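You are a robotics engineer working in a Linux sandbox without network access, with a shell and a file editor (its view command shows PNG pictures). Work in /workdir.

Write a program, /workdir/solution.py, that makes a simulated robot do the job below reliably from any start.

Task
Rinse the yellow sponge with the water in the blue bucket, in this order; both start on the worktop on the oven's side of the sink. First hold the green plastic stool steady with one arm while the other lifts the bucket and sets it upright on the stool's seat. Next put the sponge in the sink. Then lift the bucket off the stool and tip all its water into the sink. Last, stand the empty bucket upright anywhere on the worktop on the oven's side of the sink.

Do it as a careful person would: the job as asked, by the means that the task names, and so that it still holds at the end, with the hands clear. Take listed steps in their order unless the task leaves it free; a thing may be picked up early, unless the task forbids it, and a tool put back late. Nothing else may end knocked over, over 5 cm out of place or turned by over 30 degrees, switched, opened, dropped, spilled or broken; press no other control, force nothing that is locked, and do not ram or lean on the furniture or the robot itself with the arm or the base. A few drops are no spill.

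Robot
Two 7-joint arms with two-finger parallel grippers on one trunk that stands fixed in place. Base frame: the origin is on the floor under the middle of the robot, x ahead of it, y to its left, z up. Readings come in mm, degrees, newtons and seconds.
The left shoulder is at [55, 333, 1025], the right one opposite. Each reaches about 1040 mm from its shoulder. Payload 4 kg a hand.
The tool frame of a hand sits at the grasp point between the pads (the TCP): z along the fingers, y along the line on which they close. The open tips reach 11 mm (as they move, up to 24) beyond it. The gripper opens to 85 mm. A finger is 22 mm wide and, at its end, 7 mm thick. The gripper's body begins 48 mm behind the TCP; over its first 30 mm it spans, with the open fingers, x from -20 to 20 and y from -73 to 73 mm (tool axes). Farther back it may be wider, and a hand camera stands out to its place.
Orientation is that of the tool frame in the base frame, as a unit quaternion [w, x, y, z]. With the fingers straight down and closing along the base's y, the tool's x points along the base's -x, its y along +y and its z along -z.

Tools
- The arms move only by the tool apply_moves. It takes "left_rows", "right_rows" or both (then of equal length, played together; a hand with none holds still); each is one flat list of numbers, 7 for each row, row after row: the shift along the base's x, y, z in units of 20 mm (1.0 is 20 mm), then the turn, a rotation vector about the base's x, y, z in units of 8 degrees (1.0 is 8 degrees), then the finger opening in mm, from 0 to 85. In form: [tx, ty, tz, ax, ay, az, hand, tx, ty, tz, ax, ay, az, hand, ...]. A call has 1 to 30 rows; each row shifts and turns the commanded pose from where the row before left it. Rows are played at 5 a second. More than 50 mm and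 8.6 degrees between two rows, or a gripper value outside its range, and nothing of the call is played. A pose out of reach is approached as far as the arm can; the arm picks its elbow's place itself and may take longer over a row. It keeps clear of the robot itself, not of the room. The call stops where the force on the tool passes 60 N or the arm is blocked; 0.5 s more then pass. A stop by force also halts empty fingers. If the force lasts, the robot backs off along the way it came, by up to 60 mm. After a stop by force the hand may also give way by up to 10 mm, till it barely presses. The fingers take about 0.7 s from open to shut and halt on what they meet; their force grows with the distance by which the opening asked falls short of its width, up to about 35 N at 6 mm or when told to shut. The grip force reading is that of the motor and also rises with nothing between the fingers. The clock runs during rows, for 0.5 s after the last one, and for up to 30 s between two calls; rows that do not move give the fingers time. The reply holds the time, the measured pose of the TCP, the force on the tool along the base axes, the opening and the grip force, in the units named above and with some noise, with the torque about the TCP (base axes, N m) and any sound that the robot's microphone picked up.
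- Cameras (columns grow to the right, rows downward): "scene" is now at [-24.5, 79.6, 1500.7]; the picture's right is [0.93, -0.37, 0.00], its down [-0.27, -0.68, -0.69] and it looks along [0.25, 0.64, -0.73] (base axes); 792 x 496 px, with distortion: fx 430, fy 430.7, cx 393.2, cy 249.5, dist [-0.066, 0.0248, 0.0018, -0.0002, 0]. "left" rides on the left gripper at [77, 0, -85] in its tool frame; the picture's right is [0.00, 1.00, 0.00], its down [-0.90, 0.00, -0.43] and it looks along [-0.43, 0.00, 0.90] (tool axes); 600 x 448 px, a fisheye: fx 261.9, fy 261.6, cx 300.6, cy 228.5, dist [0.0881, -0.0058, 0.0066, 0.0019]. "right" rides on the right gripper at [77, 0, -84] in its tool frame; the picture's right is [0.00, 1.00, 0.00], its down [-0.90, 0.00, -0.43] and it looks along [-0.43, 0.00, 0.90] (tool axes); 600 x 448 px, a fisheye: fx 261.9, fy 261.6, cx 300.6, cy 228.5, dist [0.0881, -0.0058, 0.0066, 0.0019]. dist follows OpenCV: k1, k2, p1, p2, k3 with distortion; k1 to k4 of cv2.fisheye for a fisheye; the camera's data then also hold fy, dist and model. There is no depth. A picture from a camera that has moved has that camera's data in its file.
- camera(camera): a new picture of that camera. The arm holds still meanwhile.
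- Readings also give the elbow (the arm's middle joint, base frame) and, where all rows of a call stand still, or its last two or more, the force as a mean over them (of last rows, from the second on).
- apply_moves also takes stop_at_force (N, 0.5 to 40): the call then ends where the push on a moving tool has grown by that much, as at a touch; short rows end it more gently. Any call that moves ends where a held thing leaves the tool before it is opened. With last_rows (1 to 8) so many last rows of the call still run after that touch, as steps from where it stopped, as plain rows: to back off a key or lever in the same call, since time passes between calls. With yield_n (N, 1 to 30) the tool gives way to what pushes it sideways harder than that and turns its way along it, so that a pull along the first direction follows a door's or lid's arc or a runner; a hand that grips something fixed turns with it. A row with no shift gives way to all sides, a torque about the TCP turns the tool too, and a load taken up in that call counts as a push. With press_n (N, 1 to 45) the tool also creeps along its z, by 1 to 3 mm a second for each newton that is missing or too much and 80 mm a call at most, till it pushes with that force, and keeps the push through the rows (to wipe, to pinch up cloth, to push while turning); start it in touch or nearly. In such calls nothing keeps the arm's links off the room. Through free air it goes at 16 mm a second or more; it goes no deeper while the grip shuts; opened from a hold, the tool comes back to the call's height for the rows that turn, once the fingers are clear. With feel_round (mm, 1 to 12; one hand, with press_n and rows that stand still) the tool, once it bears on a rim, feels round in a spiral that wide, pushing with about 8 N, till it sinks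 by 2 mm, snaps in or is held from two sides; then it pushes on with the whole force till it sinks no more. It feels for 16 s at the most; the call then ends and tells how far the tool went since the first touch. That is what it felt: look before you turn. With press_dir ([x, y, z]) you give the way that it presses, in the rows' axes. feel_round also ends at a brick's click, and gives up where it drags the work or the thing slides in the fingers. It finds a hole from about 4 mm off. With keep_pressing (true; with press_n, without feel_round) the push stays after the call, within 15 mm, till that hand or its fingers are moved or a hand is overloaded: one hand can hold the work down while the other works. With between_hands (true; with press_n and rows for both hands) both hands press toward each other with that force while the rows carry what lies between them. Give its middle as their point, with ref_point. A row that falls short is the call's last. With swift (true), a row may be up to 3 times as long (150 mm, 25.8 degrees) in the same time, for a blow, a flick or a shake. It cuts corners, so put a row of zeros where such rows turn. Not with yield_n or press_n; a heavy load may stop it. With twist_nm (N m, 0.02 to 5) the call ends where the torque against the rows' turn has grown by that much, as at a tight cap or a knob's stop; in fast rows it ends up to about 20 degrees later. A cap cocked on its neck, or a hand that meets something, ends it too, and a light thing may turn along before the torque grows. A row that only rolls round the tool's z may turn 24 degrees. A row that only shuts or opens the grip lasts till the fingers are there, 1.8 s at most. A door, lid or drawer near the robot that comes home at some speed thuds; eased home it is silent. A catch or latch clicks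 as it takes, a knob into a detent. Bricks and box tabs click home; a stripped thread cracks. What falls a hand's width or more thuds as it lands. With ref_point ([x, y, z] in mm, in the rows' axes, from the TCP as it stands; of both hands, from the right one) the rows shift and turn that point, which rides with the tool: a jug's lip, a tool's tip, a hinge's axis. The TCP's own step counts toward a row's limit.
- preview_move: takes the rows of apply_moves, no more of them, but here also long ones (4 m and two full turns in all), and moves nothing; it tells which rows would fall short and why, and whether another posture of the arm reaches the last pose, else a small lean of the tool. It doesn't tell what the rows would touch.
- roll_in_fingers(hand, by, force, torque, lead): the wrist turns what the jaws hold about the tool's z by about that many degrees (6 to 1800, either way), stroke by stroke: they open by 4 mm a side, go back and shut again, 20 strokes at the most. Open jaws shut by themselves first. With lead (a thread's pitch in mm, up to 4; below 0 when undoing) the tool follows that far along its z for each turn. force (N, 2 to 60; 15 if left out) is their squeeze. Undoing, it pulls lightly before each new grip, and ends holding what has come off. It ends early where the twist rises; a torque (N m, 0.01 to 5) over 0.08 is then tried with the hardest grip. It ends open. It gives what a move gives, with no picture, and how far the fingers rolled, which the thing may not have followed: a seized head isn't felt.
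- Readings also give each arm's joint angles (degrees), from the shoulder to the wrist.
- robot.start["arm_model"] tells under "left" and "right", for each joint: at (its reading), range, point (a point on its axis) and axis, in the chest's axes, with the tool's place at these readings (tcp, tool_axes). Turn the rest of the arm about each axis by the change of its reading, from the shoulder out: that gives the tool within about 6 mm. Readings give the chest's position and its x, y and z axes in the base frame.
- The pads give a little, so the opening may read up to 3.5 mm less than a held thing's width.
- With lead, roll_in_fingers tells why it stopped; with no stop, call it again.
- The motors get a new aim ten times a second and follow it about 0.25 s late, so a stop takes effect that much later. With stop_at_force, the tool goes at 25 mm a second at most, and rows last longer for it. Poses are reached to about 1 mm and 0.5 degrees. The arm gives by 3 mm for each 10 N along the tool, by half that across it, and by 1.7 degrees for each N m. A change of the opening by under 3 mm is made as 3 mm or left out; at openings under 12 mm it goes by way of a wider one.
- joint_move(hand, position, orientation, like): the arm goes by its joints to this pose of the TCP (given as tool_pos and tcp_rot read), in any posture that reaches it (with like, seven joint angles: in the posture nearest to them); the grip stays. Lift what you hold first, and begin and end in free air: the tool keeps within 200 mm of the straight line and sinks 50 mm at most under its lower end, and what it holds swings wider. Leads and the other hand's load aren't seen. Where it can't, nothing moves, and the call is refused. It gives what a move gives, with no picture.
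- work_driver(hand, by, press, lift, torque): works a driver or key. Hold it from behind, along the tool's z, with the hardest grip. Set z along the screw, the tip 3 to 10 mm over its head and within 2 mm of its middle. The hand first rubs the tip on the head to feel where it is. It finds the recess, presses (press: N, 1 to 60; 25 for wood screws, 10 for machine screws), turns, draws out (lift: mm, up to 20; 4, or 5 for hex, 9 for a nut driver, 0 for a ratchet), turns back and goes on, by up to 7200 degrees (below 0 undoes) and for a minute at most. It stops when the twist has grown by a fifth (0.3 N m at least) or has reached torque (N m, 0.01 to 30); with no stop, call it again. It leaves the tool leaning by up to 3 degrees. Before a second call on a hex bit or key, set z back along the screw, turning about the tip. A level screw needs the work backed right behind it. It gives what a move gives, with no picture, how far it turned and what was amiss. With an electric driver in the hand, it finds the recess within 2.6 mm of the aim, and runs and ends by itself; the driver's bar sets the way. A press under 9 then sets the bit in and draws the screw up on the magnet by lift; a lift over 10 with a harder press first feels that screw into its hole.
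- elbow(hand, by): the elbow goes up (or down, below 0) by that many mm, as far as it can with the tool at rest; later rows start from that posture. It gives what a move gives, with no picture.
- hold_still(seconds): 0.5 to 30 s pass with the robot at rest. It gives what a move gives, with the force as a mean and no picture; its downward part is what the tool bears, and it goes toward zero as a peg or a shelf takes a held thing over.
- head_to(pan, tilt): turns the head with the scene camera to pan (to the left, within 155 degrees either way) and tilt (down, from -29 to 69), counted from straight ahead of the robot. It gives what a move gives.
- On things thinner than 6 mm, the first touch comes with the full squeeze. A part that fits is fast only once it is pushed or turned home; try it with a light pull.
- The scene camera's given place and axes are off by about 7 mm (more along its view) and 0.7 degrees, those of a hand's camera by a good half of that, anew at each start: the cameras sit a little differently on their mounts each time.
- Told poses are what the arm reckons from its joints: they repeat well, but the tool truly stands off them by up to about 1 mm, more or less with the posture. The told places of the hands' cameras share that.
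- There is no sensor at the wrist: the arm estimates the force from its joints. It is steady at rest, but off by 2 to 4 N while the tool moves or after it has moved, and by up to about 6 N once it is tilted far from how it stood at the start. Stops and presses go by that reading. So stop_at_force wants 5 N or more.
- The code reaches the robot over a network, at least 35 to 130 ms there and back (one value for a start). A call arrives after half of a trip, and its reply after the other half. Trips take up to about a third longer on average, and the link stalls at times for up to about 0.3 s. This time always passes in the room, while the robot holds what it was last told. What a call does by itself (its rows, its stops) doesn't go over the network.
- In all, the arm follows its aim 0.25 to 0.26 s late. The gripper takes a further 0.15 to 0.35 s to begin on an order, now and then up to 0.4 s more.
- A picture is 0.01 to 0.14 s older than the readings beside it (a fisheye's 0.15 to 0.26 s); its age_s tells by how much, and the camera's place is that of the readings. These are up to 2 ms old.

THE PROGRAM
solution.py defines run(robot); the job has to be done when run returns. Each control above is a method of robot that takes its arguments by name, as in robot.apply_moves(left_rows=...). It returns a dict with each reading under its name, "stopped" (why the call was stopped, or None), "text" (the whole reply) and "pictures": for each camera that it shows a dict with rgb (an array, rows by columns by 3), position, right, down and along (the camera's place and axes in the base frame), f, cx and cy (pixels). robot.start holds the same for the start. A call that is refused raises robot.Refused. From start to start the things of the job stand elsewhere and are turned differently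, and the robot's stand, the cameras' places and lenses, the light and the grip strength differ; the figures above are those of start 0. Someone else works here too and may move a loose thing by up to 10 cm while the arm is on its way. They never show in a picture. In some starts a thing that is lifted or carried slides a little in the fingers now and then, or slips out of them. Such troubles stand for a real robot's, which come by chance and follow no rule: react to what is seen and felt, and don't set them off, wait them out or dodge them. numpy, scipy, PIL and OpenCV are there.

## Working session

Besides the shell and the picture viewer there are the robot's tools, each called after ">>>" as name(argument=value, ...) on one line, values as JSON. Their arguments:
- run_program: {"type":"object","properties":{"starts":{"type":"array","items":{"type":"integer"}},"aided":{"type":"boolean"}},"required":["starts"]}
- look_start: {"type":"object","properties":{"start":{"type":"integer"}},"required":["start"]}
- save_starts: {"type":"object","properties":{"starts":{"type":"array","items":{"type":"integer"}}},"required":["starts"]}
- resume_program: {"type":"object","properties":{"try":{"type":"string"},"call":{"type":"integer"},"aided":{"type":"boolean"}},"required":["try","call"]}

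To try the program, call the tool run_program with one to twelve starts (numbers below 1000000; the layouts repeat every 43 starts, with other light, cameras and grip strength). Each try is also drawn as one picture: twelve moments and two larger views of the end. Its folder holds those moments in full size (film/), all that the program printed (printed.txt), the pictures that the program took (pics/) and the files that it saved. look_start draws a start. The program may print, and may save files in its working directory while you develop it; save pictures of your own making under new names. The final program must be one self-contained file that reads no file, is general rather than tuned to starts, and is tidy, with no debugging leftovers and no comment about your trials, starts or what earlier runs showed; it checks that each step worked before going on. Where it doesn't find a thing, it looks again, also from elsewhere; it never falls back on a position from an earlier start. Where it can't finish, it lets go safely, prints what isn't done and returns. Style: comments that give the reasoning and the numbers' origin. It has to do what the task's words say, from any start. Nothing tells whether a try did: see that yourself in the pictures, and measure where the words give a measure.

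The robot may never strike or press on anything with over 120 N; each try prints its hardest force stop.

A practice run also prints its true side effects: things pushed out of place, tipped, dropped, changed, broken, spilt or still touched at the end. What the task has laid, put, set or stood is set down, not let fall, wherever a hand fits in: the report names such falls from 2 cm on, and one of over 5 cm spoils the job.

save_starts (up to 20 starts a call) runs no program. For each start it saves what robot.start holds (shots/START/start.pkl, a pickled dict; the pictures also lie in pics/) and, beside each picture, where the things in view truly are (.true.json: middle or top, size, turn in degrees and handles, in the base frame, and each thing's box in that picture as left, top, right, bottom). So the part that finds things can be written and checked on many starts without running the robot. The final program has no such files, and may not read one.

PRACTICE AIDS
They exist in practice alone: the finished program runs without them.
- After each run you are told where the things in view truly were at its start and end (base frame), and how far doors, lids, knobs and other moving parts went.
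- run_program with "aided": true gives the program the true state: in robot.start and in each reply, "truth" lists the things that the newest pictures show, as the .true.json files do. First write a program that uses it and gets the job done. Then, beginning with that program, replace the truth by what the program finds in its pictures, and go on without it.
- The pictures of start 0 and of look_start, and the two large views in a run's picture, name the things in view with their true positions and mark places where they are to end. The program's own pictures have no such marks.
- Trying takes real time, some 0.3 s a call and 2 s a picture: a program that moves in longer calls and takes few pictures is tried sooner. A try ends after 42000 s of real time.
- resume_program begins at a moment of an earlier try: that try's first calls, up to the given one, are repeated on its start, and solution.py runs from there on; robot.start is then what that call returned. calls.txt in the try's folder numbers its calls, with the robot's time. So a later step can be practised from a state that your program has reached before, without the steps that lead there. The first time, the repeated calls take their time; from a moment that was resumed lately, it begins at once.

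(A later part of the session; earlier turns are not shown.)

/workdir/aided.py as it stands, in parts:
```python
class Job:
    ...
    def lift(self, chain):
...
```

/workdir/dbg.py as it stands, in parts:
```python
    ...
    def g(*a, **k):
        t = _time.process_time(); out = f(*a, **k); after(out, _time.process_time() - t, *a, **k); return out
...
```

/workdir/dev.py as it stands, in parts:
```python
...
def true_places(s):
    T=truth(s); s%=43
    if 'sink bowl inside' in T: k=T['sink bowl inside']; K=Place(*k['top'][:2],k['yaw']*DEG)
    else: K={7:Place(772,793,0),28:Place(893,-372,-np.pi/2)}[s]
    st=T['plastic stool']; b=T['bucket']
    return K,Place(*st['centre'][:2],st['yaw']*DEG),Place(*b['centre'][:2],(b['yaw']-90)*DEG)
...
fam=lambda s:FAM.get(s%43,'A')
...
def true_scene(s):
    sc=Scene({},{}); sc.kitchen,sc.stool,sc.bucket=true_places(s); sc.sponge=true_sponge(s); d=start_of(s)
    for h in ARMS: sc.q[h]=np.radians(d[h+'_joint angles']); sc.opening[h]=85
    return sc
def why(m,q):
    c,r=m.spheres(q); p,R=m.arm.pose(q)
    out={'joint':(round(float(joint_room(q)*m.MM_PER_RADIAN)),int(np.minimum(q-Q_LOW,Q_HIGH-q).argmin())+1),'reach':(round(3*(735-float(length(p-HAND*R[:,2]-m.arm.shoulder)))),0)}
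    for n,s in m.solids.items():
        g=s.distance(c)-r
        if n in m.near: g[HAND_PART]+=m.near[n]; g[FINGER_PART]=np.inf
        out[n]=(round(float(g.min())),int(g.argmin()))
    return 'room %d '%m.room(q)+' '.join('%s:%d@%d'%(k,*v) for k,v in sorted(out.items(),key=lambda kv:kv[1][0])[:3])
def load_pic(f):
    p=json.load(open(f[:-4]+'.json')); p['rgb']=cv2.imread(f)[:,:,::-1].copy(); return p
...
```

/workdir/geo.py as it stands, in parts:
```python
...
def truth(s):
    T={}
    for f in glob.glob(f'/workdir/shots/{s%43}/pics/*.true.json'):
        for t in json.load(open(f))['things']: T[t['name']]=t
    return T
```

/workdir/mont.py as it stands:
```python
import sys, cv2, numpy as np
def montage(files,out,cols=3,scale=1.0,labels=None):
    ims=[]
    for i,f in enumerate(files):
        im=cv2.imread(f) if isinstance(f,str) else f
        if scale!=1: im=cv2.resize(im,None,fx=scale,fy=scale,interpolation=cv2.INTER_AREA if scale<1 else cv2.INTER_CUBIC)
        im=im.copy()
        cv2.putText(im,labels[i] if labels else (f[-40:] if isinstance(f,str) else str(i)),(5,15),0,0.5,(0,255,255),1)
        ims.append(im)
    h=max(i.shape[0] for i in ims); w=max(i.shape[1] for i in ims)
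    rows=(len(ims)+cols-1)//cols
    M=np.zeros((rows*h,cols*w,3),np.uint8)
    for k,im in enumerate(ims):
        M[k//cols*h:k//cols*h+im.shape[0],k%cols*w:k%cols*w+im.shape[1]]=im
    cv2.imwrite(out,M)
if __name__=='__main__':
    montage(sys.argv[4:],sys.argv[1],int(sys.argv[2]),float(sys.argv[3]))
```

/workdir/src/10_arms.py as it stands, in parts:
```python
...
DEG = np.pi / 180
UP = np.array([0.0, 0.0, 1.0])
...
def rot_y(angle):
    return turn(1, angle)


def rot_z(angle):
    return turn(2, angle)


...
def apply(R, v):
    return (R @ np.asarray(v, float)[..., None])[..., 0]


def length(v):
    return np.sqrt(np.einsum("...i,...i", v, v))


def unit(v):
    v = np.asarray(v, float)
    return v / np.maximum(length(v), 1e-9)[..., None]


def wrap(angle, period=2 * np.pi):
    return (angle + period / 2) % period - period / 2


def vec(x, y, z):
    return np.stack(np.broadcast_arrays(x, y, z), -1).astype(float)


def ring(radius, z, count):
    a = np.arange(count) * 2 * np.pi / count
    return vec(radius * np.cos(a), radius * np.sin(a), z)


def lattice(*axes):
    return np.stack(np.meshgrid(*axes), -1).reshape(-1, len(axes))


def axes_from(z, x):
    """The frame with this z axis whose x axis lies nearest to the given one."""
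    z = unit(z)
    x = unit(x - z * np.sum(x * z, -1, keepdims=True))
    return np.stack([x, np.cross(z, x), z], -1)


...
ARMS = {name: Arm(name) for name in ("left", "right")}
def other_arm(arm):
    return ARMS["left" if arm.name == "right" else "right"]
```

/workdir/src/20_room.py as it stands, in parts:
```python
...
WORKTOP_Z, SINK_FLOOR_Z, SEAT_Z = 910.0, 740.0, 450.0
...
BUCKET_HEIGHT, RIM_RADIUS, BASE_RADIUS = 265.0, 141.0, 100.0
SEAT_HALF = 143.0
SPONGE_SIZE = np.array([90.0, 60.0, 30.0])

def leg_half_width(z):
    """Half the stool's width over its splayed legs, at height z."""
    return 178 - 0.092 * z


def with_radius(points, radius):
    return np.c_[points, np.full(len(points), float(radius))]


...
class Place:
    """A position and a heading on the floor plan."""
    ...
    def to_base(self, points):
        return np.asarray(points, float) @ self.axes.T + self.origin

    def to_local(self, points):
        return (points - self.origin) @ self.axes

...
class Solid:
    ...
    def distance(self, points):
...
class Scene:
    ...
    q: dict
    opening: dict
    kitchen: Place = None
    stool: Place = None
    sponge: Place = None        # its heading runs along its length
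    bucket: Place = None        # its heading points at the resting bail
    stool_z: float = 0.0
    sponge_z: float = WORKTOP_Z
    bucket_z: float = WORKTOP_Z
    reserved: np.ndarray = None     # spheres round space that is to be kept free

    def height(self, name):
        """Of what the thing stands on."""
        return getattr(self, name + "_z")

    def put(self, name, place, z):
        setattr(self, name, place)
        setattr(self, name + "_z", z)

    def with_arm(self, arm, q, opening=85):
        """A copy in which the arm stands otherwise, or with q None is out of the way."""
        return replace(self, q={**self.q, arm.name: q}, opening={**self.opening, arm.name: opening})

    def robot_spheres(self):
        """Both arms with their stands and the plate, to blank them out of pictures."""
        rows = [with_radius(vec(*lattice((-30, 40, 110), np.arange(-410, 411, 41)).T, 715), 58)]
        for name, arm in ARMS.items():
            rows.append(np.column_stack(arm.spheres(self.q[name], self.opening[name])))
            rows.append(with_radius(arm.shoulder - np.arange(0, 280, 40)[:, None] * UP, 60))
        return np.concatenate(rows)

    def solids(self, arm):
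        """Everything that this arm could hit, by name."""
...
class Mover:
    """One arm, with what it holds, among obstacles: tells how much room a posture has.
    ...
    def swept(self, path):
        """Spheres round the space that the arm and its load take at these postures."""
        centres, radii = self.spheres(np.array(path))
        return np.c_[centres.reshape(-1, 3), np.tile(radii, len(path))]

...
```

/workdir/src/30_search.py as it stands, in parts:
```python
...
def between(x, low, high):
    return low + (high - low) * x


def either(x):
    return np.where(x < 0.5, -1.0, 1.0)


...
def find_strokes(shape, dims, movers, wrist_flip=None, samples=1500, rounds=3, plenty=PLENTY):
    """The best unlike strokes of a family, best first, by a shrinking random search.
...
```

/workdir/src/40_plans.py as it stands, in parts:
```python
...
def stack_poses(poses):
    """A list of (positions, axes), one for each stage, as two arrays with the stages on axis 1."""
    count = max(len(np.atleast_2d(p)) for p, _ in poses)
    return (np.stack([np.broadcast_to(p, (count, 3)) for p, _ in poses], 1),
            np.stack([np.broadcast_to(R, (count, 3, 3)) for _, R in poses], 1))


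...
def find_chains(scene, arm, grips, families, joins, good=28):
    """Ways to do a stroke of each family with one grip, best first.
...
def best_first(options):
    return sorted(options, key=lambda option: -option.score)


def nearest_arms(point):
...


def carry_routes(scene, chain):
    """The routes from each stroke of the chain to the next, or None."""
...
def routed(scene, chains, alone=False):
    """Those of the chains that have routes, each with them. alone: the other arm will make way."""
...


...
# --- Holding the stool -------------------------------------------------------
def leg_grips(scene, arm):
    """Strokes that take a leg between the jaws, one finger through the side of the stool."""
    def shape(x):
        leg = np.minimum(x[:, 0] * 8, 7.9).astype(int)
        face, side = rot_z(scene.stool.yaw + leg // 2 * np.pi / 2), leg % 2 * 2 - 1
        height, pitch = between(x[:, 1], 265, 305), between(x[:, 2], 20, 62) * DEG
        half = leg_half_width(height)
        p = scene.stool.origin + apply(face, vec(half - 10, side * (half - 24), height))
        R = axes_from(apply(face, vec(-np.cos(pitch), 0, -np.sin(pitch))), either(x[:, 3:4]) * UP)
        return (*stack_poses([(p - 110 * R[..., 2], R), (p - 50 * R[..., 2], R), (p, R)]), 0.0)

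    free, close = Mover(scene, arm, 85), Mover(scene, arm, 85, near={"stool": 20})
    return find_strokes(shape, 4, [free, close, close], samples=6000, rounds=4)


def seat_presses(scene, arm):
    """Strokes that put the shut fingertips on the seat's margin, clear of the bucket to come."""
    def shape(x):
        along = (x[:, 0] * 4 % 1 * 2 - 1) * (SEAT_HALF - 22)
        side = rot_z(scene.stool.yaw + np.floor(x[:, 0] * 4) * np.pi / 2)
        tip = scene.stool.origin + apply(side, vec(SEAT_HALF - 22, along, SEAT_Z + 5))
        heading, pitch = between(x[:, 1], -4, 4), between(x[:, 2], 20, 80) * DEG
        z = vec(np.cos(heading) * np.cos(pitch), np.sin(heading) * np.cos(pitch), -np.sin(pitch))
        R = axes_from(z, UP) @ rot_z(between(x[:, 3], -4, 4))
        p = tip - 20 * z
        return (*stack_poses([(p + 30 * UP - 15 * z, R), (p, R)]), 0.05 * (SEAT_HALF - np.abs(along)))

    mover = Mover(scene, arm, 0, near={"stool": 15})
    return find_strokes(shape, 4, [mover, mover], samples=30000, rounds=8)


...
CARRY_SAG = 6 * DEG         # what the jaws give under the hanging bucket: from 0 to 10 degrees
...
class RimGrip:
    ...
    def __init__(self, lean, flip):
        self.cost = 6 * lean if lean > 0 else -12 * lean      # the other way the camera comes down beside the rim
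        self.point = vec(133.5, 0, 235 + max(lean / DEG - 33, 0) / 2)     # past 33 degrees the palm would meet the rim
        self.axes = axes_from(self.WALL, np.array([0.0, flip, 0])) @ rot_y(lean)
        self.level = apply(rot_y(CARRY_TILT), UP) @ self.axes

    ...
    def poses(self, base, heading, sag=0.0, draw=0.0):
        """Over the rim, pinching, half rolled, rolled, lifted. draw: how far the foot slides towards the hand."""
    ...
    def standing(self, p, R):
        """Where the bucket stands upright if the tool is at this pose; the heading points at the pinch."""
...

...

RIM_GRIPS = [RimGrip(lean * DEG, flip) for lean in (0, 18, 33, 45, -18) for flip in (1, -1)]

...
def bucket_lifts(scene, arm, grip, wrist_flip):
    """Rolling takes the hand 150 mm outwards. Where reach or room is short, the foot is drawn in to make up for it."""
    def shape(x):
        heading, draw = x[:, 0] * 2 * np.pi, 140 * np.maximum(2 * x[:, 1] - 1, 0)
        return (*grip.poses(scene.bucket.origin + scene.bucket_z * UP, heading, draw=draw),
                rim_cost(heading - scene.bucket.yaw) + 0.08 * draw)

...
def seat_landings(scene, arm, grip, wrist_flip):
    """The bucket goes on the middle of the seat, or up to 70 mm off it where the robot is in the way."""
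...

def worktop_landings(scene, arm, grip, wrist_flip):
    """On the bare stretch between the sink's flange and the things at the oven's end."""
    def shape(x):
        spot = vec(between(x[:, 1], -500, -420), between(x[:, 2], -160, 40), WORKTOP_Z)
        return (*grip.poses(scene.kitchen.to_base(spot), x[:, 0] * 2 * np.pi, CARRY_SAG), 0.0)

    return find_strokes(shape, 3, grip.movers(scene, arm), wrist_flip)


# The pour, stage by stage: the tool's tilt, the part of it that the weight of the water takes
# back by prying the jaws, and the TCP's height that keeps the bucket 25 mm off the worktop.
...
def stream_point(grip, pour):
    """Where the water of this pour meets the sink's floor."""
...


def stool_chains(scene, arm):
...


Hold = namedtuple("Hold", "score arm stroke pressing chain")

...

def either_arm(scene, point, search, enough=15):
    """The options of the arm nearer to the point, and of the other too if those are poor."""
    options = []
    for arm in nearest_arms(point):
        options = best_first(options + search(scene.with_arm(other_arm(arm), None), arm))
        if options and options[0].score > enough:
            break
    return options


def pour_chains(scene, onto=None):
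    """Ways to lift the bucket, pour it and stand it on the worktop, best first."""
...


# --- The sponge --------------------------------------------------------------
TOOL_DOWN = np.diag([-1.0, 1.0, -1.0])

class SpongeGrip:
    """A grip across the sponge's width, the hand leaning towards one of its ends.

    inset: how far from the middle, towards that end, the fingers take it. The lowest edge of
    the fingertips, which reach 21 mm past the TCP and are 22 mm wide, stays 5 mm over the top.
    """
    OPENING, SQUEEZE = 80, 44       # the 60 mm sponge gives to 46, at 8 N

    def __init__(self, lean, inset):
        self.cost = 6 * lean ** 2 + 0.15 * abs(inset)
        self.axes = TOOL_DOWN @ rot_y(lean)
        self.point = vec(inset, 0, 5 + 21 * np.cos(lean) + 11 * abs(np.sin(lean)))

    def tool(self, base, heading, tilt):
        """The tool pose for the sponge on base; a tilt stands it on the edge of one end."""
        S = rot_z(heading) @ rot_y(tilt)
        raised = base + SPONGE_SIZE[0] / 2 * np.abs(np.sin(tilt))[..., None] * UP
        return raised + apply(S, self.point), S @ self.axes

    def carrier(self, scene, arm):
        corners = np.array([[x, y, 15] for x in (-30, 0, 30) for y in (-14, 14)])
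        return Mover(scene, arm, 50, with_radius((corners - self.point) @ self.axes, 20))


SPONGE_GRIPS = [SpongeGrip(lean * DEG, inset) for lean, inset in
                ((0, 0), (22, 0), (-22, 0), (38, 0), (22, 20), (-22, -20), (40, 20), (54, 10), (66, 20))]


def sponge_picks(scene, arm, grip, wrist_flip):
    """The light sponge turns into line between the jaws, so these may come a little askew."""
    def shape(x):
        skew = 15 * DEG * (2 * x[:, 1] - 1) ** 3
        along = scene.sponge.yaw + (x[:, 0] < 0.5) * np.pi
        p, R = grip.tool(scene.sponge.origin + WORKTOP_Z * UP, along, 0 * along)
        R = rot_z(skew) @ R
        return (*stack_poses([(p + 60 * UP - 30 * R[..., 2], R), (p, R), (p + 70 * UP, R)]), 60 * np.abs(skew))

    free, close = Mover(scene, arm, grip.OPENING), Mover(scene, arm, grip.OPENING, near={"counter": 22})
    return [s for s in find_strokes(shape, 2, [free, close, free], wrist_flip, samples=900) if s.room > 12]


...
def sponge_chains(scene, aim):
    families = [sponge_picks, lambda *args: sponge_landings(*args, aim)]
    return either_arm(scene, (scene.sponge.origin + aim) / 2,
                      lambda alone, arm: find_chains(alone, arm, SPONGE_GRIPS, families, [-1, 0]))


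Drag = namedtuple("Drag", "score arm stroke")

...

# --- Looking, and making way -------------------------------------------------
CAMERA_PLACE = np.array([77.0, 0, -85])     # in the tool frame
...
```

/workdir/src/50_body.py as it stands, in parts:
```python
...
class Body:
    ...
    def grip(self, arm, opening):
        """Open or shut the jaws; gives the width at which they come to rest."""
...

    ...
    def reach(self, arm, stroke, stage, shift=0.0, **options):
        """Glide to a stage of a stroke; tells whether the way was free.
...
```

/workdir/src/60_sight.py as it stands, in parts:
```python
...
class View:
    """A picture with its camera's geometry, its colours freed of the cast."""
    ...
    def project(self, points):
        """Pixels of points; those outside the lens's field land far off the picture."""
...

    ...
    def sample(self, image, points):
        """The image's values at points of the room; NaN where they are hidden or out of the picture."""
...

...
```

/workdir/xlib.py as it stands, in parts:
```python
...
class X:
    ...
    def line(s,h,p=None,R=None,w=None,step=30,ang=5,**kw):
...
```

```bash
cd /workdir && python3 - <<'E'
import re
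def sub(f,a,b,n=1):
    s=open(f).read(); assert s.count(a)>=1,(f,a); assert n!=1 or s.count(a)==1,(f,a,s.count(a)); open(f,'w').write(s.replace(a,b))
f='src/20_room.py'
sub(f,'SPONGE_SIZE = np.array([90.0, 60.0, 30.0])','SPONGE_SIZES = [(95, 65, 32), (95, 32, 65), (65, 32, 95)]       # lying flat, on its side, on end')
sub(f,'''    bucket_z: float = WORKTOP_Z
''','''    bucket_z: float = WORKTOP_Z
    sponge_size: tuple = SPONGE_SIZES[0]
''')
sub(f,'''    def robot_spheres(self):''','''    def without_arms(self):
        return replace(self, q=dict.fromkeys(ARMS))

    def robot_spheres(self):''')
f='src/40_plans.py'
s=open(f).read()
a=s.index('def leg_grips'); b=s.index('def seat_presses')
s=s[:a]+'''def leg_grips(scene, arm, to=None):
    """Strokes that take a leg between the jaws, one finger through the side of the stool.

    Given a Place, they go on to draw the stool there and to leave it.
    """
    stages = [(scene.stool, back) for back in (110, 50, 0)] + [(to, back) for back in (0, 50, 110) if to]

    def shape(x):
        leg = np.minimum(x[:, 0] * 8, 7.9).astype(int)
        face, side = rot_z(leg // 2 * np.pi / 2), leg % 2 * 2 - 1
        height, pitch = between(x[:, 1], 265, 305), between(x[:, 2], 20, 62) * DEG
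        half = leg_half_width(height)
        p = apply(face, vec(half - 10, side * (half - 24), height))
        R = axes_from(apply(face, vec(-np.cos(pitch), 0, -np.sin(pitch))), either(x[:, 3:4]) * UP)
        return (*stack_poses([(place.to_base(p - back * R[..., 2]), place.axes @ R) for place, back in stages]), 0.0)

    movers = [Mover(replace(scene, stool=place), arm, 85, near={"stool": 20} if back < 100 else {})
              for place, back in stages]
    return find_strokes(shape, 4, movers, samples=3000 * len(stages), rounds=4)


'''+s[b:]
open(f,'w').write(s)
sub(f,'for lean in (0, 18, 33, 45, -18)','for lean in (0, 18, 33, 45, -18, 54)')
sub(f,'''        self.cost = 6 * lean if lean > 0 else -12 * lean      # the other way the camera comes down beside the rim
''','''        # One way the camera comes down beside the rim; far the other way, less of the pads is on the wall.
        self.cost = np.interp(lean / DEG, [-18, 0, 45, 54], [4, 0, 5, 15])
''')
sub(f,"140 * np.maximum(2 * x[:, 1] - 1, 0)","180 * np.maximum(2 * x[:, 1] - 1, 0)")
s=open(f).read()
a=s.index('def worktop_landings'); b=s.index('# The pour, stage by stage')
s=s[:a]+'''def worktop_landings(scene, arm, grip, wrist_flip, towards=None):
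    """On the bare stretch between the sink's flange and the things at the oven's end.

    The place is off the sponge, as near to the point towards as may be, and else well inside.
    """
    def shape(x):
        local = vec(between(x[:, 1], -520, -395), between(x[:, 2], -185, 40), WORKTOP_Z)
        spot = scene.kitchen.to_base(local)
        if towards is None:
            cost = 0.2 * (np.maximum(local[:, 0] + 420, 0) + np.maximum(-160 - local[:, 1], 0))
        else:
            cost = 0.15 * (length((spot - towards)[:, :2]) - length((scene.bucket.origin - towards)[:2]))
        if scene.sponge and scene.sponge_z == WORKTOP_Z:
            cost = cost + np.maximum(BASE_RADIUS + 90 - length((spot - scene.sponge.origin)[:, :2]), 0)
        return (*grip.poses(spot, x[:, 0] * 2 * np.pi, CARRY_SAG), cost)

    return find_strokes(shape, 3, grip.movers(scene, arm), wrist_flip)


'''+s[b:]
a=s.index('Hold = namedtuple'); b=s.index('def either_arm')
s=s[:a]+'''Hold = namedtuple("Hold", "score ease arm stroke pressing chain")


def stool_holds(scene):
    """Ways to hold the stool that leave the other arm a way to bring the bucket, best first.

    A grip on a leg holds it in all directions, so it counts for more than a press on the seat.
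    The ease is the least room that either arm has.
    """
    holds, alone = [], scene.without_arms()
    for carrier in nearest_arms(scene.bucket.origin + WORKTOP_Z * UP):
        holder = other_arm(carrier)
        for chain in stool_chains(alone, carrier)[:6]:
            landing = chain.strokes[1]
            kept_free = replace(alone, bucket=chain.grip.standing(landing.p[1], landing.R[1]), bucket_z=SEAT_Z,
                                reserved=chain.grip.carrier(alone, carrier).swept(landing.q[1:]))
            for family, bonus in ((leg_grips, 25), (seat_presses, 0)):
                for stroke in family(kept_free, holder)[:2]:
                    if carry_routes(alone.with_arm(holder, stroke.q[-1]), chain):
                        score = min(stroke.score, 25) + bonus * min(stroke.room / 15, 1) + 0.5 * chain.score
                        ease = min(s.room for s in (stroke, *chain.strokes))
                        holds.append(Hold(score, ease, holder, stroke, family is seat_presses, chain))
                if holds and best_first(holds)[0].score > 55:
                    return best_first(holds)
    return best_first(holds)


'''+s[b:]
a=s.index('# --- The sponge ---')
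s=s[:a]+'''# --- Making a cramped start workable -----------------------------------------
Move = namedtuple("Move", "score arm stroke")
STOOL_OUTLINE = np.concatenate([apply(rot_z(k * np.pi / 2), vec(1, np.linspace(-1, 1, 7), 0)) * leg_half_width(z)
                                + z * UP for k in range(4) for z in (20, 420)])


def stool_draws(scene, place):
    return either_arm(scene, scene.stool.origin, lambda alone, arm: [
        Move(stroke.score, arm, stroke) for stroke in leg_grips(alone, arm, place)])


def roomier_stool_places(scene):
    """Places, nearest first, at which one arm reaches the stool well and the other can set the bucket on it."""
    alone = scene.without_arms()
    grips = [(arm, grip, flip) for arm in ARMS.values() for grip in RIM_GRIPS for flip in (1, -1)
             if any(lift.score > 0 for lift in bucket_lifts(alone, arm, grip, flip))]
    fixed = [alone.solids(ARMS["left"])[name] for name in ("robot", "counter", "kitchen")]
    for shift in np.concatenate([ring(radius, 0, 16) for radius in (100, 150, 200, 250)]):
        # It may stand right against the cupboards now, but has to draw clear of everything.
        if all(solid.distance(scene.stool.to_base(STOOL_OUTLINE) + share * shift).min() > 18 * share
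               for solid in fixed for share in (0.3, 0.6, 1)):
            there = replace(alone, stool=Place(*(scene.stool.origin + shift)[:2], scene.stool.yaw))
            carrier = next((arm for arm, grip, flip in grips
                            if any(s.score > 25 for s in seat_landings(there, arm, grip, flip))), None)
            if carrier and any(s.room > 30 for s in seat_presses(there, other_arm(carrier))):
                yield there.stool


def bucket_relays(scene):
    """Ways to stand the bucket nearer to an arm that could set it on the stool but cannot fetch it.

    Each comes with the place where the bucket would then stand.
    """
    alone = scene.without_arms()
    arm, taker = nearest_arms(scene.bucket.origin)
    if any(s.score > 15 for grip in RIM_GRIPS for flip in (1, -1) for s in seat_landings(alone, taker, grip, flip)):
        families = [bucket_lifts, lambda *args: worktop_landings(*args, taker.shoulder)]
        for chain, routes in routed(scene, find_chains(alone, arm, RIM_GRIPS, families, [-1, -1]), alone=True):
            start, end = (chain.grip.standing(stroke.p[1], stroke.R[1]) for stroke in chain.strokes)
            yield Place(*end.origin[:2], scene.bucket.yaw + end.yaw - start.yaw), chain, routes


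'''+s[a:]
a=s.index('class SpongeGrip'); b=s.index('def sponge_picks')
s=s[:a]+'''class SpongeGrip:
    """A grip across the sponge's width, the hand leaning towards one of its ends.

    inset: how far from the middle, towards that end, the fingers take it. The lowest edge of
    the fingertips, which reach 21 mm past the TCP and are 22 mm wide, comes 27 mm under its top.
    """
    OPENING = 80

    def __init__(self, size, lean, inset):
        self.size, self.cost = np.array(size), 6 * lean ** 2 + 0.15 * abs(inset)
        self.squeeze = 0.68 * size[1]       # squashed by a third, it pushes back with 8 N
        self.axes = TOOL_DOWN @ rot_y(lean)
        self.point = vec(inset, 0, size[2] - 27 + 21 * np.cos(lean) + 11 * abs(np.sin(lean)))

    def tool(self, base, heading, tilt):
        """The tool pose for the sponge on base; a tilt stands it on the edge of one end."""
        S = rot_z(heading) @ rot_y(tilt)
        raised = base + 0.47 * self.size[0] * np.abs(np.sin(tilt))[..., None] * UP
        return raised + apply(S, self.point), S @ self.axes

    def carrier(self, scene, arm):
        inside = lattice((-1, 0, 1), (-1, 1), (-1, 1)) * (self.size / 2 - 16) + self.size[2] / 2 * UP
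        return Mover(scene, arm, 50, with_radius((inside - self.point) @ self.axes, 20))


def sponge_grips(size):
    return [SpongeGrip(size, lean * DEG, share * size[0]) for lean, share in
            ((0, 0), (22, 0), (-22, 0), (38, 0), (22, 0.2), (-22, -0.2), (40, 0.2), (54, 0.1), (66, 0.2))]


'''+s[b:]
s=s.replace('find_chains(alone, arm, SPONGE_GRIPS, families, [-1, 0]))','find_chains(alone, arm, sponge_grips(scene.sponge_size), families, [-1, 0]))')
a=s.index('Drag = namedtuple'); b=s.index('# --- Looking, and making way')
s=s[:a]+'''DRAG_OPENING = 30


def sponge_drags(scene):
    """Ways to draw the sponge with the fingertips from the wall or from the edge of reach.

    Two fingertips keep it from turning. They dent it by 10 mm on its trailing half: pressed on the
    leading half, it would roll over.
    """
    half, top = np.array(scene.sponge_size[:2]) / 2, (WORKTOP_Z + scene.sponge_size[2]) * UP

    def search(alone, arm):
        def shape(x):
            goal = scene.kitchen.to_base(vec(between(x[:, 0], -620, -350), between(x[:, 1], -150, 150), 0))
            pull, trail = goal - scene.sponge.origin, between(x[:, 2:3], 12, 25)
            heading, pitch = between(x[:, 3], -4, 4), between(x[:, 4], 20, 80) * DEG
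            z = vec(np.cos(heading) * np.cos(pitch), np.sin(heading) * np.cos(pitch), -np.sin(pitch))
            R = axes_from(z, either(x[:, 5:6]) * UP)
            touch = scene.sponge.origin - trail * unit(pull)
            tips = scene.sponge.to_local(np.stack([touch + 18 * R[..., 1], touch - 18 * R[..., 1]]))
            margin = (half - np.abs(tips[..., :2])).min((0, 2))
            cost = (0.03 * length(pull) + 0.3 * np.maximum(90 - length(pull), 0) + 2 * np.maximum(13 - margin, 0)
                    + 0.08 * np.maximum(length(goal + top - arm.shoulder) - 620, 0) - 0.2 * trail[:, 0] - 6 * pitch)
            # The tips reach 22 mm past the TCP, and their lower edge lies 11 mm off the middle.
            p = touch + top - 22 * z + 11 * axes_from(z, UP)[..., 0]
            return (*stack_poses([(p + 45 * UP, R), (p - 10 * UP, R),
                                  (p + pull - 10 * UP, R), (p + pull + 60 * UP, R)]), cost)

        mover = Mover(alone, arm, DRAG_OPENING, near={"counter": 22})
        return [Move(s.score, arm, s) for s in find_strokes(shape, 6, [mover] * 4, samples=15000, rounds=5)]

    return either_arm(scene, scene.sponge.origin, search)


'''+s[b:]
open(f,'w').write(s)
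E
cat > t2.py <<'E'
from dev import *
import sys
def hs(H):
    if not H: return 'NO HOLD'
    h=H[0]; a,b=h.chain.strokes
    return '%s %s sc %d ease %d room %d grip %d rooms %d %d sc %d %d'%(h.arm.name,'press' if h.pressing else 'leg',h.score,h.ease,h.stroke.room,RIM_GRIPS.index(h.chain.grip),a.room,b.room,a.score,b.score)
for s in map(int,sys.argv[1:]):
    sc=true_scene(s); t=time.time(); H=stool_holds(sc); print(s,fam(s),hs(H),'%.0fs'%(time.time()-t),flush=True)
    if not H or H[0].ease<25:
        for P,c,r in bucket_relays(sc):
            H2=stool_holds(replace(sc,bucket=P)); print('   relay',sc.kitchen.to_local(P.origin)[:2],round(c.score),hs(H2),'%.0fs'%(time.time()-t),flush=True)
            if H2 and H2[0].ease>=25: H=H2; sc.bucket=P; break
        else:
          for P in roomier_stool_places(sc):
            D=stool_draws(sc,P); B=stool_draws(replace(sc,stool=P),sc.stool); H2=D and stool_holds(replace(sc,stool=P))
            print('   shift',(P.origin-sc.stool.origin)[:2],D and (D[0].arm.name,round(D[0].stroke.room)),B and round(B[0].stroke.room),hs(H2),'%.0fs'%(time.time()-t),flush=True)
            if H2 and H2[0].ease>=25 and D[0].stroke.room>20: H=H2; sc.stool=P; break
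    if not H: continue
    c=H[0].chain; a,b=c.strokes; g=c.grip; t=time.time()
    P=g.standing(b.p[1],b.R[1]); P=Place(*P.origin[:2],sc.bucket.yaw+P.yaw-g.standing(a.p[1],a.R[1]).yaw)
    sc.bucket,sc.bucket_z=P,SEAT_Z; aim=sc.kitchen.origin
    for c,r in routed(sc,pour_chains(replace(sc,sponge=None)),alone=True):
        aim=stream_point(c.grip,c.strokes[1]); print('   pour',c.arm.name,'%d grip %d'%(c.score,RIM_GRIPS.index(c.grip)),[round(k.room) for k in c.strokes],[round(k.score) for k in c.strokes],'%.0fs'%(time.time()-t),sc.kitchen.to_local(aim)[:2],end=' | '); break
    else: print('   NO POUR',end=' | ')
    if sc.sponge:
        t=time.time()
        for k in range(3):
            C=sponge_chains(sc,aim)
            if C: c=C[0]; print(c.arm.name,'sponge %d'%c.score,[round(k.room) for k in c.strokes],'miss %d'%length((c.strokes[1].p[-1]-aim)[:2]),end=' ')
            if C and C[0].score>5: break
            D=sponge_drags(sc)
            if not D: print('NO DRAG'); break
            d=D[0].stroke; m=d.p[2]-d.p[1]; print('DRAG',D[0].arm.name,round(d.room),round(d.score),m[:2],end=' '); sc.sponge=Place(*(sc.sponge.origin+m)[:2],sc.sponge.yaw)
        print('%.0fs'%(time.time()-t),end='')
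    print(flush=True)
E
export OMP_NUM_THREADS=1; (timeout 560 python3 t2.py 5 8 13 27 1 15 > /tmp/a.txt 2>&1 &  timeout 560 python3 t2.py 28 29 30 4 41 7 > /tmp/b.txt 2>&1; wait); cat /tmp/a.txt /tmp/b.txt
```

```text
5 B NO HOLD 18s
   shift [-150.    0.] ('left', 33) 33 right press sc 35 ease 33 room 33 grip 7 rooms 40 39 sc 30 29 55s
   pour left 30 grip 3 [40, 40, 40] [39, 36, 40] 6s [-76. -79.] | left sponge 26 [33, 40] miss 20 2s
8 B NO HOLD 9s
   shift [-185.  -77.] ('left', 26) 26 right press sc 36 ease 39 room 40 grip 5 rooms 40 39 sc 39 28 52s
   pour left 27 grip 3 [40, 40, 40] [38, 35, 40] 9s [-45. -96.] | DRAG left 40 34 [-100.  -84.] left sponge 33 [40, 40] miss 12 2s
13 B NO HOLD 7s
   shift [-71. -71.] ('left', 31) 34 right press sc 36 ease 34 room 34 grip 4 rooms 40 38 sc 38 27 37s
   pour left 23 grip 2 [39, 40, 40] [38, 34, 35] 8s [-106.  -85.] | left sponge 22 [40, 40] miss 8 1s
27 B right press sc 2 ease 15 room 15 grip 8 rooms 40 16 sc -10 -7 26s
   shift [-139.   57.] ('left', 31) 31 right press sc 39 ease 36 room 36 grip 4 rooms 40 40 sc 37 34 55s
   pour left 25 grip 2 [40, 40, 40] [39, 34, 40] 8s [ 66. -85.] | left sponge 35 [40, 40] miss 9 0s
1 B right press sc 27 ease 24 room 40 grip 3 rooms 40 24 sc 27 9 26s
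   shift [-100.    0.] ('left', 30) 31 right press sc 36 ease 39 room 40 grip 3 rooms 39 39 sc 39 26 61s
   pour left 27 grip 3 [40, 40, 40] [37, 38, 39] 10s [-78. -91.] | DRAG left 27 26 [-159.  -92.] left sponge 37 [40, 40] miss 10 2s
15 B right press sc 18 ease 7 room 7 grip 4 rooms 40 40 sc 38 34 19s
   shift [100.   0.] ('left', 34) 33 right press sc 38 ease 40 room 40 grip 4 rooms 40 40 sc 38 33 46s
   pour left 27 grip 4 [40, 40, 40] [39, 38, 40] 10s [ 60. -66.] | left sponge 18 [40, 40] miss 8 1s
28 C NO HOLD 3s
   relay [-396. -185.] 37 left leg sc 51 ease 10 room 25 grip 6 rooms 40 10 sc 37 7 41s
   relay [-395. -185.] 37 left leg sc 50 ease 5 room 26 grip 6 rooms 40 5 sc 33 3 74s
   relay [-396. -185.] 37 left leg sc 51 ease 9 room 25 grip 6 rooms 40 9 sc 38 6 110s
   relay [-395. -184.] 36 left leg sc 51 ease 8 room 25 grip 6 rooms 40 8 sc 38 6 146s
   relay [-395. -184.] 36 left leg sc 51 ease 9 room 25 grip 6 rooms 40 9 sc 38 7 179s
   relay [-397. -185.] 35 left leg sc 51 ease 10 room 26 grip 6 rooms 40 10 sc 38 7 213s
   relay [-477. -185.] 30 left leg sc 50 ease 8 room 25 grip 6 rooms 40 8 sc 25 5 251s
   relay [-477. -185.] 30 left leg sc 49 ease 4 room 26 grip 6 rooms 39 4 sc 24 3 285s
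29 E left leg sc 60 ease 30 room 30 grip 11 rooms 40 40 sc 38 38 3s
   pour right 30 grip 5 [40, 40, 40] [39, 39, 40] 9s [-71. -72.] | right sponge 30 [40, 40] miss 7 1s
30 C NO HOLD 5s
   shift [-71. -71.] ('right', 34) 34 left press sc 32 ease 40 room 40 grip 6 rooms 40 40 sc 38 23 55s
   pour right 25 grip 2 [40, 40, 40] [39, 32, 40] 4s [ 56. -97.] | NO DRAG
1s
4 C left leg sc 42 ease 8 room 31 grip 4 rooms 40 8 sc 2 -9 29s
   shift [   0. -150.] ('right', 33) 33 left press sc 33 ease 40 room 40 grip 7 rooms 40 40 sc 39 24 71s
   pour right 27 grip 5 [40, 40, 40] [39, 35, 39] 6s [-92. -72.] | DRAG right 40 29 [-158.   -2.] right sponge 15 [40, 40] miss 43 2s
41 C left leg sc 40 ease 10 room 19 grip 3 rooms 40 10 sc 38 -5 39s
```

```bash
cd /workdir
grep -n "^def \|^class " src/40_plans.py; pgrep -af python; cat /tmp/b.txt | tail -3
```

```text
6:def stack_poses(poses):
16:def find_chains(scene, arm, grips, families, joins, good=28):
40:def best_first(options):
44:def nearest_arms(point):
48:def carry_routes(scene, chain):
59:def routed(scene, chains, alone=False):
67:def chain_space(scene, chain, routes):
74:def leg_grips(scene, arm, to=None):
95:def seat_presses(scene, arm):
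118:class RimGrip:
171:def rim_cost(from_bail):
177:def bucket_lifts(scene, arm, grip, wrist_flip):
187:def seat_landings(scene, arm, grip, wrist_flip):
199:def worktop_landings(scene, arm, grip, wrist_flip, towards=None):
227:def pours(scene, arm, grip, wrist_flip, onto=None):
252:def stream_point(grip, pour):
259:def stool_chains(scene, arm):
266:def stool_holds(scene):
290:def either_arm(scene, point, search, enough=15):
300:def pour_chains(scene, onto=None):
313:def stool_draws(scene, place):
318:def roomier_stool_places(scene):
335:def bucket_relays(scene):
353:class SpongeGrip:
378:def sponge_grips(size):
383:def sponge_picks(scene, arm, grip, wrist_flip):
396:def sponge_landings(scene, arm, grip, wrist_flip, aim):
411:def sponge_chains(scene, aim):
420:def sponge_drags(scene):
455:def viewpoints(scene, arm, name, target):
477:def resting_postures(scene, arm):
   shift [   0. -150.] ('right', 33) 33 left press sc 33 ease 40 room 40 grip 7 rooms 40 40 sc 39 24 71s
   pour right 27 grip 5 [40, 40, 40] [39, 35, 39] 6s [-92. -72.] | DRAG right 40 29 [-158.   -2.] right sponge 15 [40, 40] miss 43 2s
41 C left leg sc 40 ease 10 room 19 grip 3 rooms 40 10 sc 38 -5 39s
```

```bash
cd /workdir && cat > t25.py <<'E'
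from dev import *
sc=true_scene(30).without_arms()
print(sc.sponge.origin, sc.sponge.yaw/DEG)
for arm in ARMS.values():
    top=sc.sponge.origin+942*UP; d=top-arm.shoulder; print(arm.name,length(d),np.arctan2(d[1],d[0])/DEG)
    m=Mover(sc,arm,30,near={'counter':22})
    for pitch in (5,10,15,20,25,30,35):
        def shape(x):
            heading=between(x[:,0],-4,4); z=vec(np.cos(heading)*np.cos(pitch*DEG),np.sin(heading)*np.cos(pitch*DEG),-np.sin(pitch*DEG))
            R=axes_from(z,either(x[:,1:2])*UP); p=top+12*unit(d)-22*z+11*axes_from(z,UP)[...,0]-10*UP
            return p[:,None],R[:,None],0.0
        S=find_strokes(shape,2,[m],samples=6000,rounds=4)
        print('  ',pitch,S and why(m,S[0].q[0]))
E
export OMP_NUM_THREADS=1; python3 t25.py
```

```text
[975.  27.   0.] 56.309932474020215
left 967.413996177438 -18.32216200105969
   5 []
   10 []
   15 []
   20 []
   25 []
   30 []
   35 []
right 985.6621327818168 21.313935887133347
   5 []
   10 []
   15 []
   20 []
   25 []
   30 []
   35 []
```

```bash
cd /workdir && cat > t26.py <<'E'
from dev import *
from collections import defaultdict
D=defaultdict(list)
for s in range(43):
    K=true_places(s)[0]
    for n,t in truth(s).items():
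        if 'centre' in t and 'size' in t and n not in('bucket','plastic stool'): D[n].append(np.r_[K.to_local(np.array(t['centre'])),t['size'],wrap(t['yaw']*DEG-K.yaw)/DEG])
for n,v in D.items():
    v=np.array(v)
    if v[0,2]>900 : print(n,len(v),v.mean(0),np.ptp(v,axis=0)[[0,1,6]])
E
export OMP_NUM_THREADS=1; python3 t26.py; python3 mont.py v/a.png 2 1.0 shots/30/pics/000_scene.png shots/30/pics/000_left.png
```

```text
kitchen scale 11 [-803. -141.  919.  170.  220.   18.    0.] [125.  98.   0.]
pastry brush 5 [ 548. -133.  916.  206.   36.   11.  -88.] [0. 0. 0.]
washing-up liquid 2 [ 498.  207. 1022.   78.   50.  225.    0.] [0. 0. 0.]
oil pot 2 [ 658. -173.  933.   90.   88.   46. -180.] [0. 0. 0.]
```

View /workdir/v/a.png

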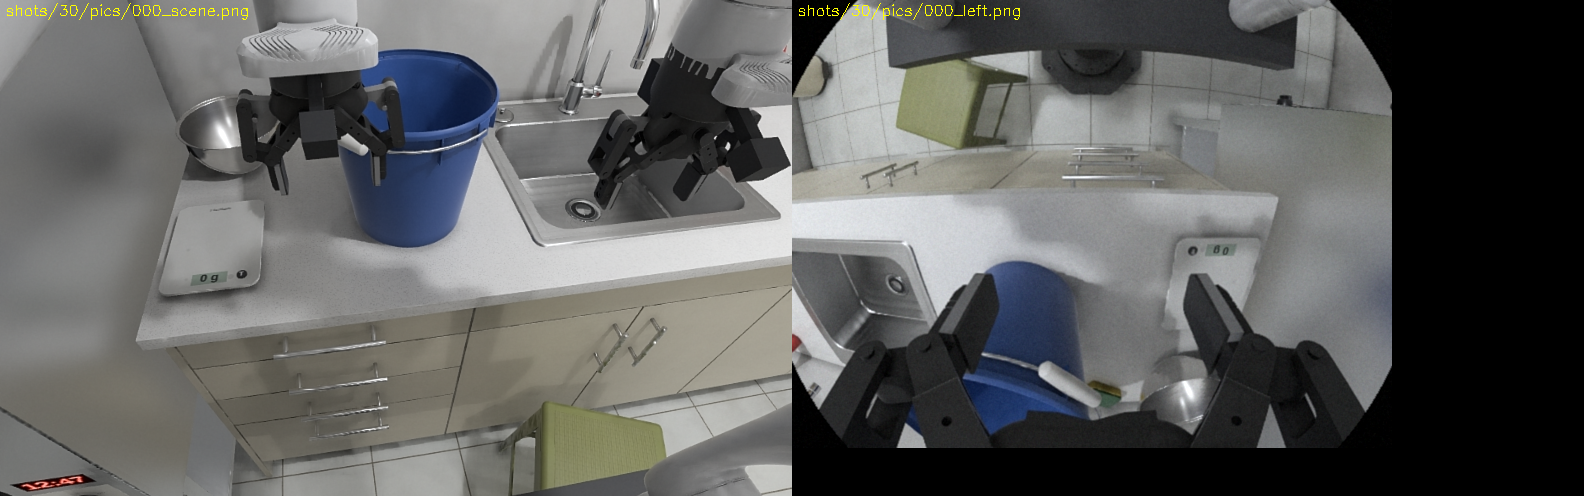

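```bash
cd /workdir && cat > t26.py <<'E'
from dev import *
for s in range(43):
    K=true_places(s)[0]; T=truth(s); o=[]
    for n,t in T.items():
        if 'mixing' in n or n=='kitchen scale': o.append((n[-5:],K.to_local(np.array(t['centre'])),t.get('size')))
    if o: print(s,o)
print(set(n for s in range(43) for n in truth(s)))
E
export OMP_NUM_THREADS=1; python3 t26.py; grep -l mixing -r runs/*/ --include=*.json | head -3; grep -ho "steel mixing bowl[^;]*" -r runs 2>/dev/null | sort | uniq -c | head
```

```text
2 [('scale', array([-745., -133.,  919.]), [170.0, 220.0, 18.0])]
4 [('scale', array([-822.,  -95.,  919.]), [170.0, 220.0, 18.0])]
9 [('scale', array([-787., -134.,  919.]), [170.0, 220.0, 18.0])]
14 [('scale', array([-742., -133.,  919.]), [170.0, 220.0, 18.0])]
18 [('scale', array([-862., -134.,  919.]), [170.0, 220.0, 18.0])]
23 [('scale', array([-822., -175.,  919.]), [170.0, 220.0, 18.0])]
30 [('scale', array([-853., -133.,  919.]), [170.0, 220.0, 18.0])]
35 [('scale', array([-737., -133.,  919.]), [170.0, 220.0, 18.0])]
38 [('scale', array([-822., -193.,  919.]), [170.0, 220.0, 18.0])]
41 [('scale', array([-822., -187.,  919.]), [170.0, 220.0, 18.0])]
42 [('scale', array([-822.,  -98.,  919.]), [170.0, 220.0, 18.0])]
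{'plastic stool', 'green stool seat', 'sponge', 'pastry brush', 'tap lever', 'top baking unit drawer', 'bucket', 'bucket handle', 'sink bowl inside', 'washing-up liquid', 'tap spout', 'left baking unit worktop', 'kitchen scale tare button', 'sink bowl', 'kitchen scale', 'oil pot'}
```

```bash
cd /workdir && cat > t27.py <<'E'
from dev import *
from mont import montage
ims=[];L=[]
for s in range(43):
    K=true_places(s)[0]
    xs,ys=np.meshgrid(np.arange(-1000,-380,3.),np.arange(320,-340,-3.))
    best=None
    for cam in ('scene','left','right'):
        f=f'shots/{s}/pics/000_{cam}.png'; p=load_pic(f); v=View(p,np.ones(3),true_scene(s).robot_spheres())
        c=K.to_base([-820,100,960]); vis=np.isfinite(v.sample(v.light,c+ring(110,0,12))).mean()-(0.001*length(c-v.position))
        if best is None or vis>best[0]: best=(vis,v,f)
    _,v,f=best; px=np.float32(v.project(K.to_base(vec(xs,ys,1020))))
    im=cv2.remap(cv2.imread(f),px[...,0],px[...,1],cv2.INTER_LINEAR)
    for x in(-800,-680): cv2.line(im,((x+1000)//3,0),((x+1000)//3,220),(0,0,255),1)
    ims.append(im);L.append(str(s))
montage(ims,'v/a.png',9,0.95,L)
E
export OMP_NUM_THREADS=1; python3 t27.py
```

```text
(no output)
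```

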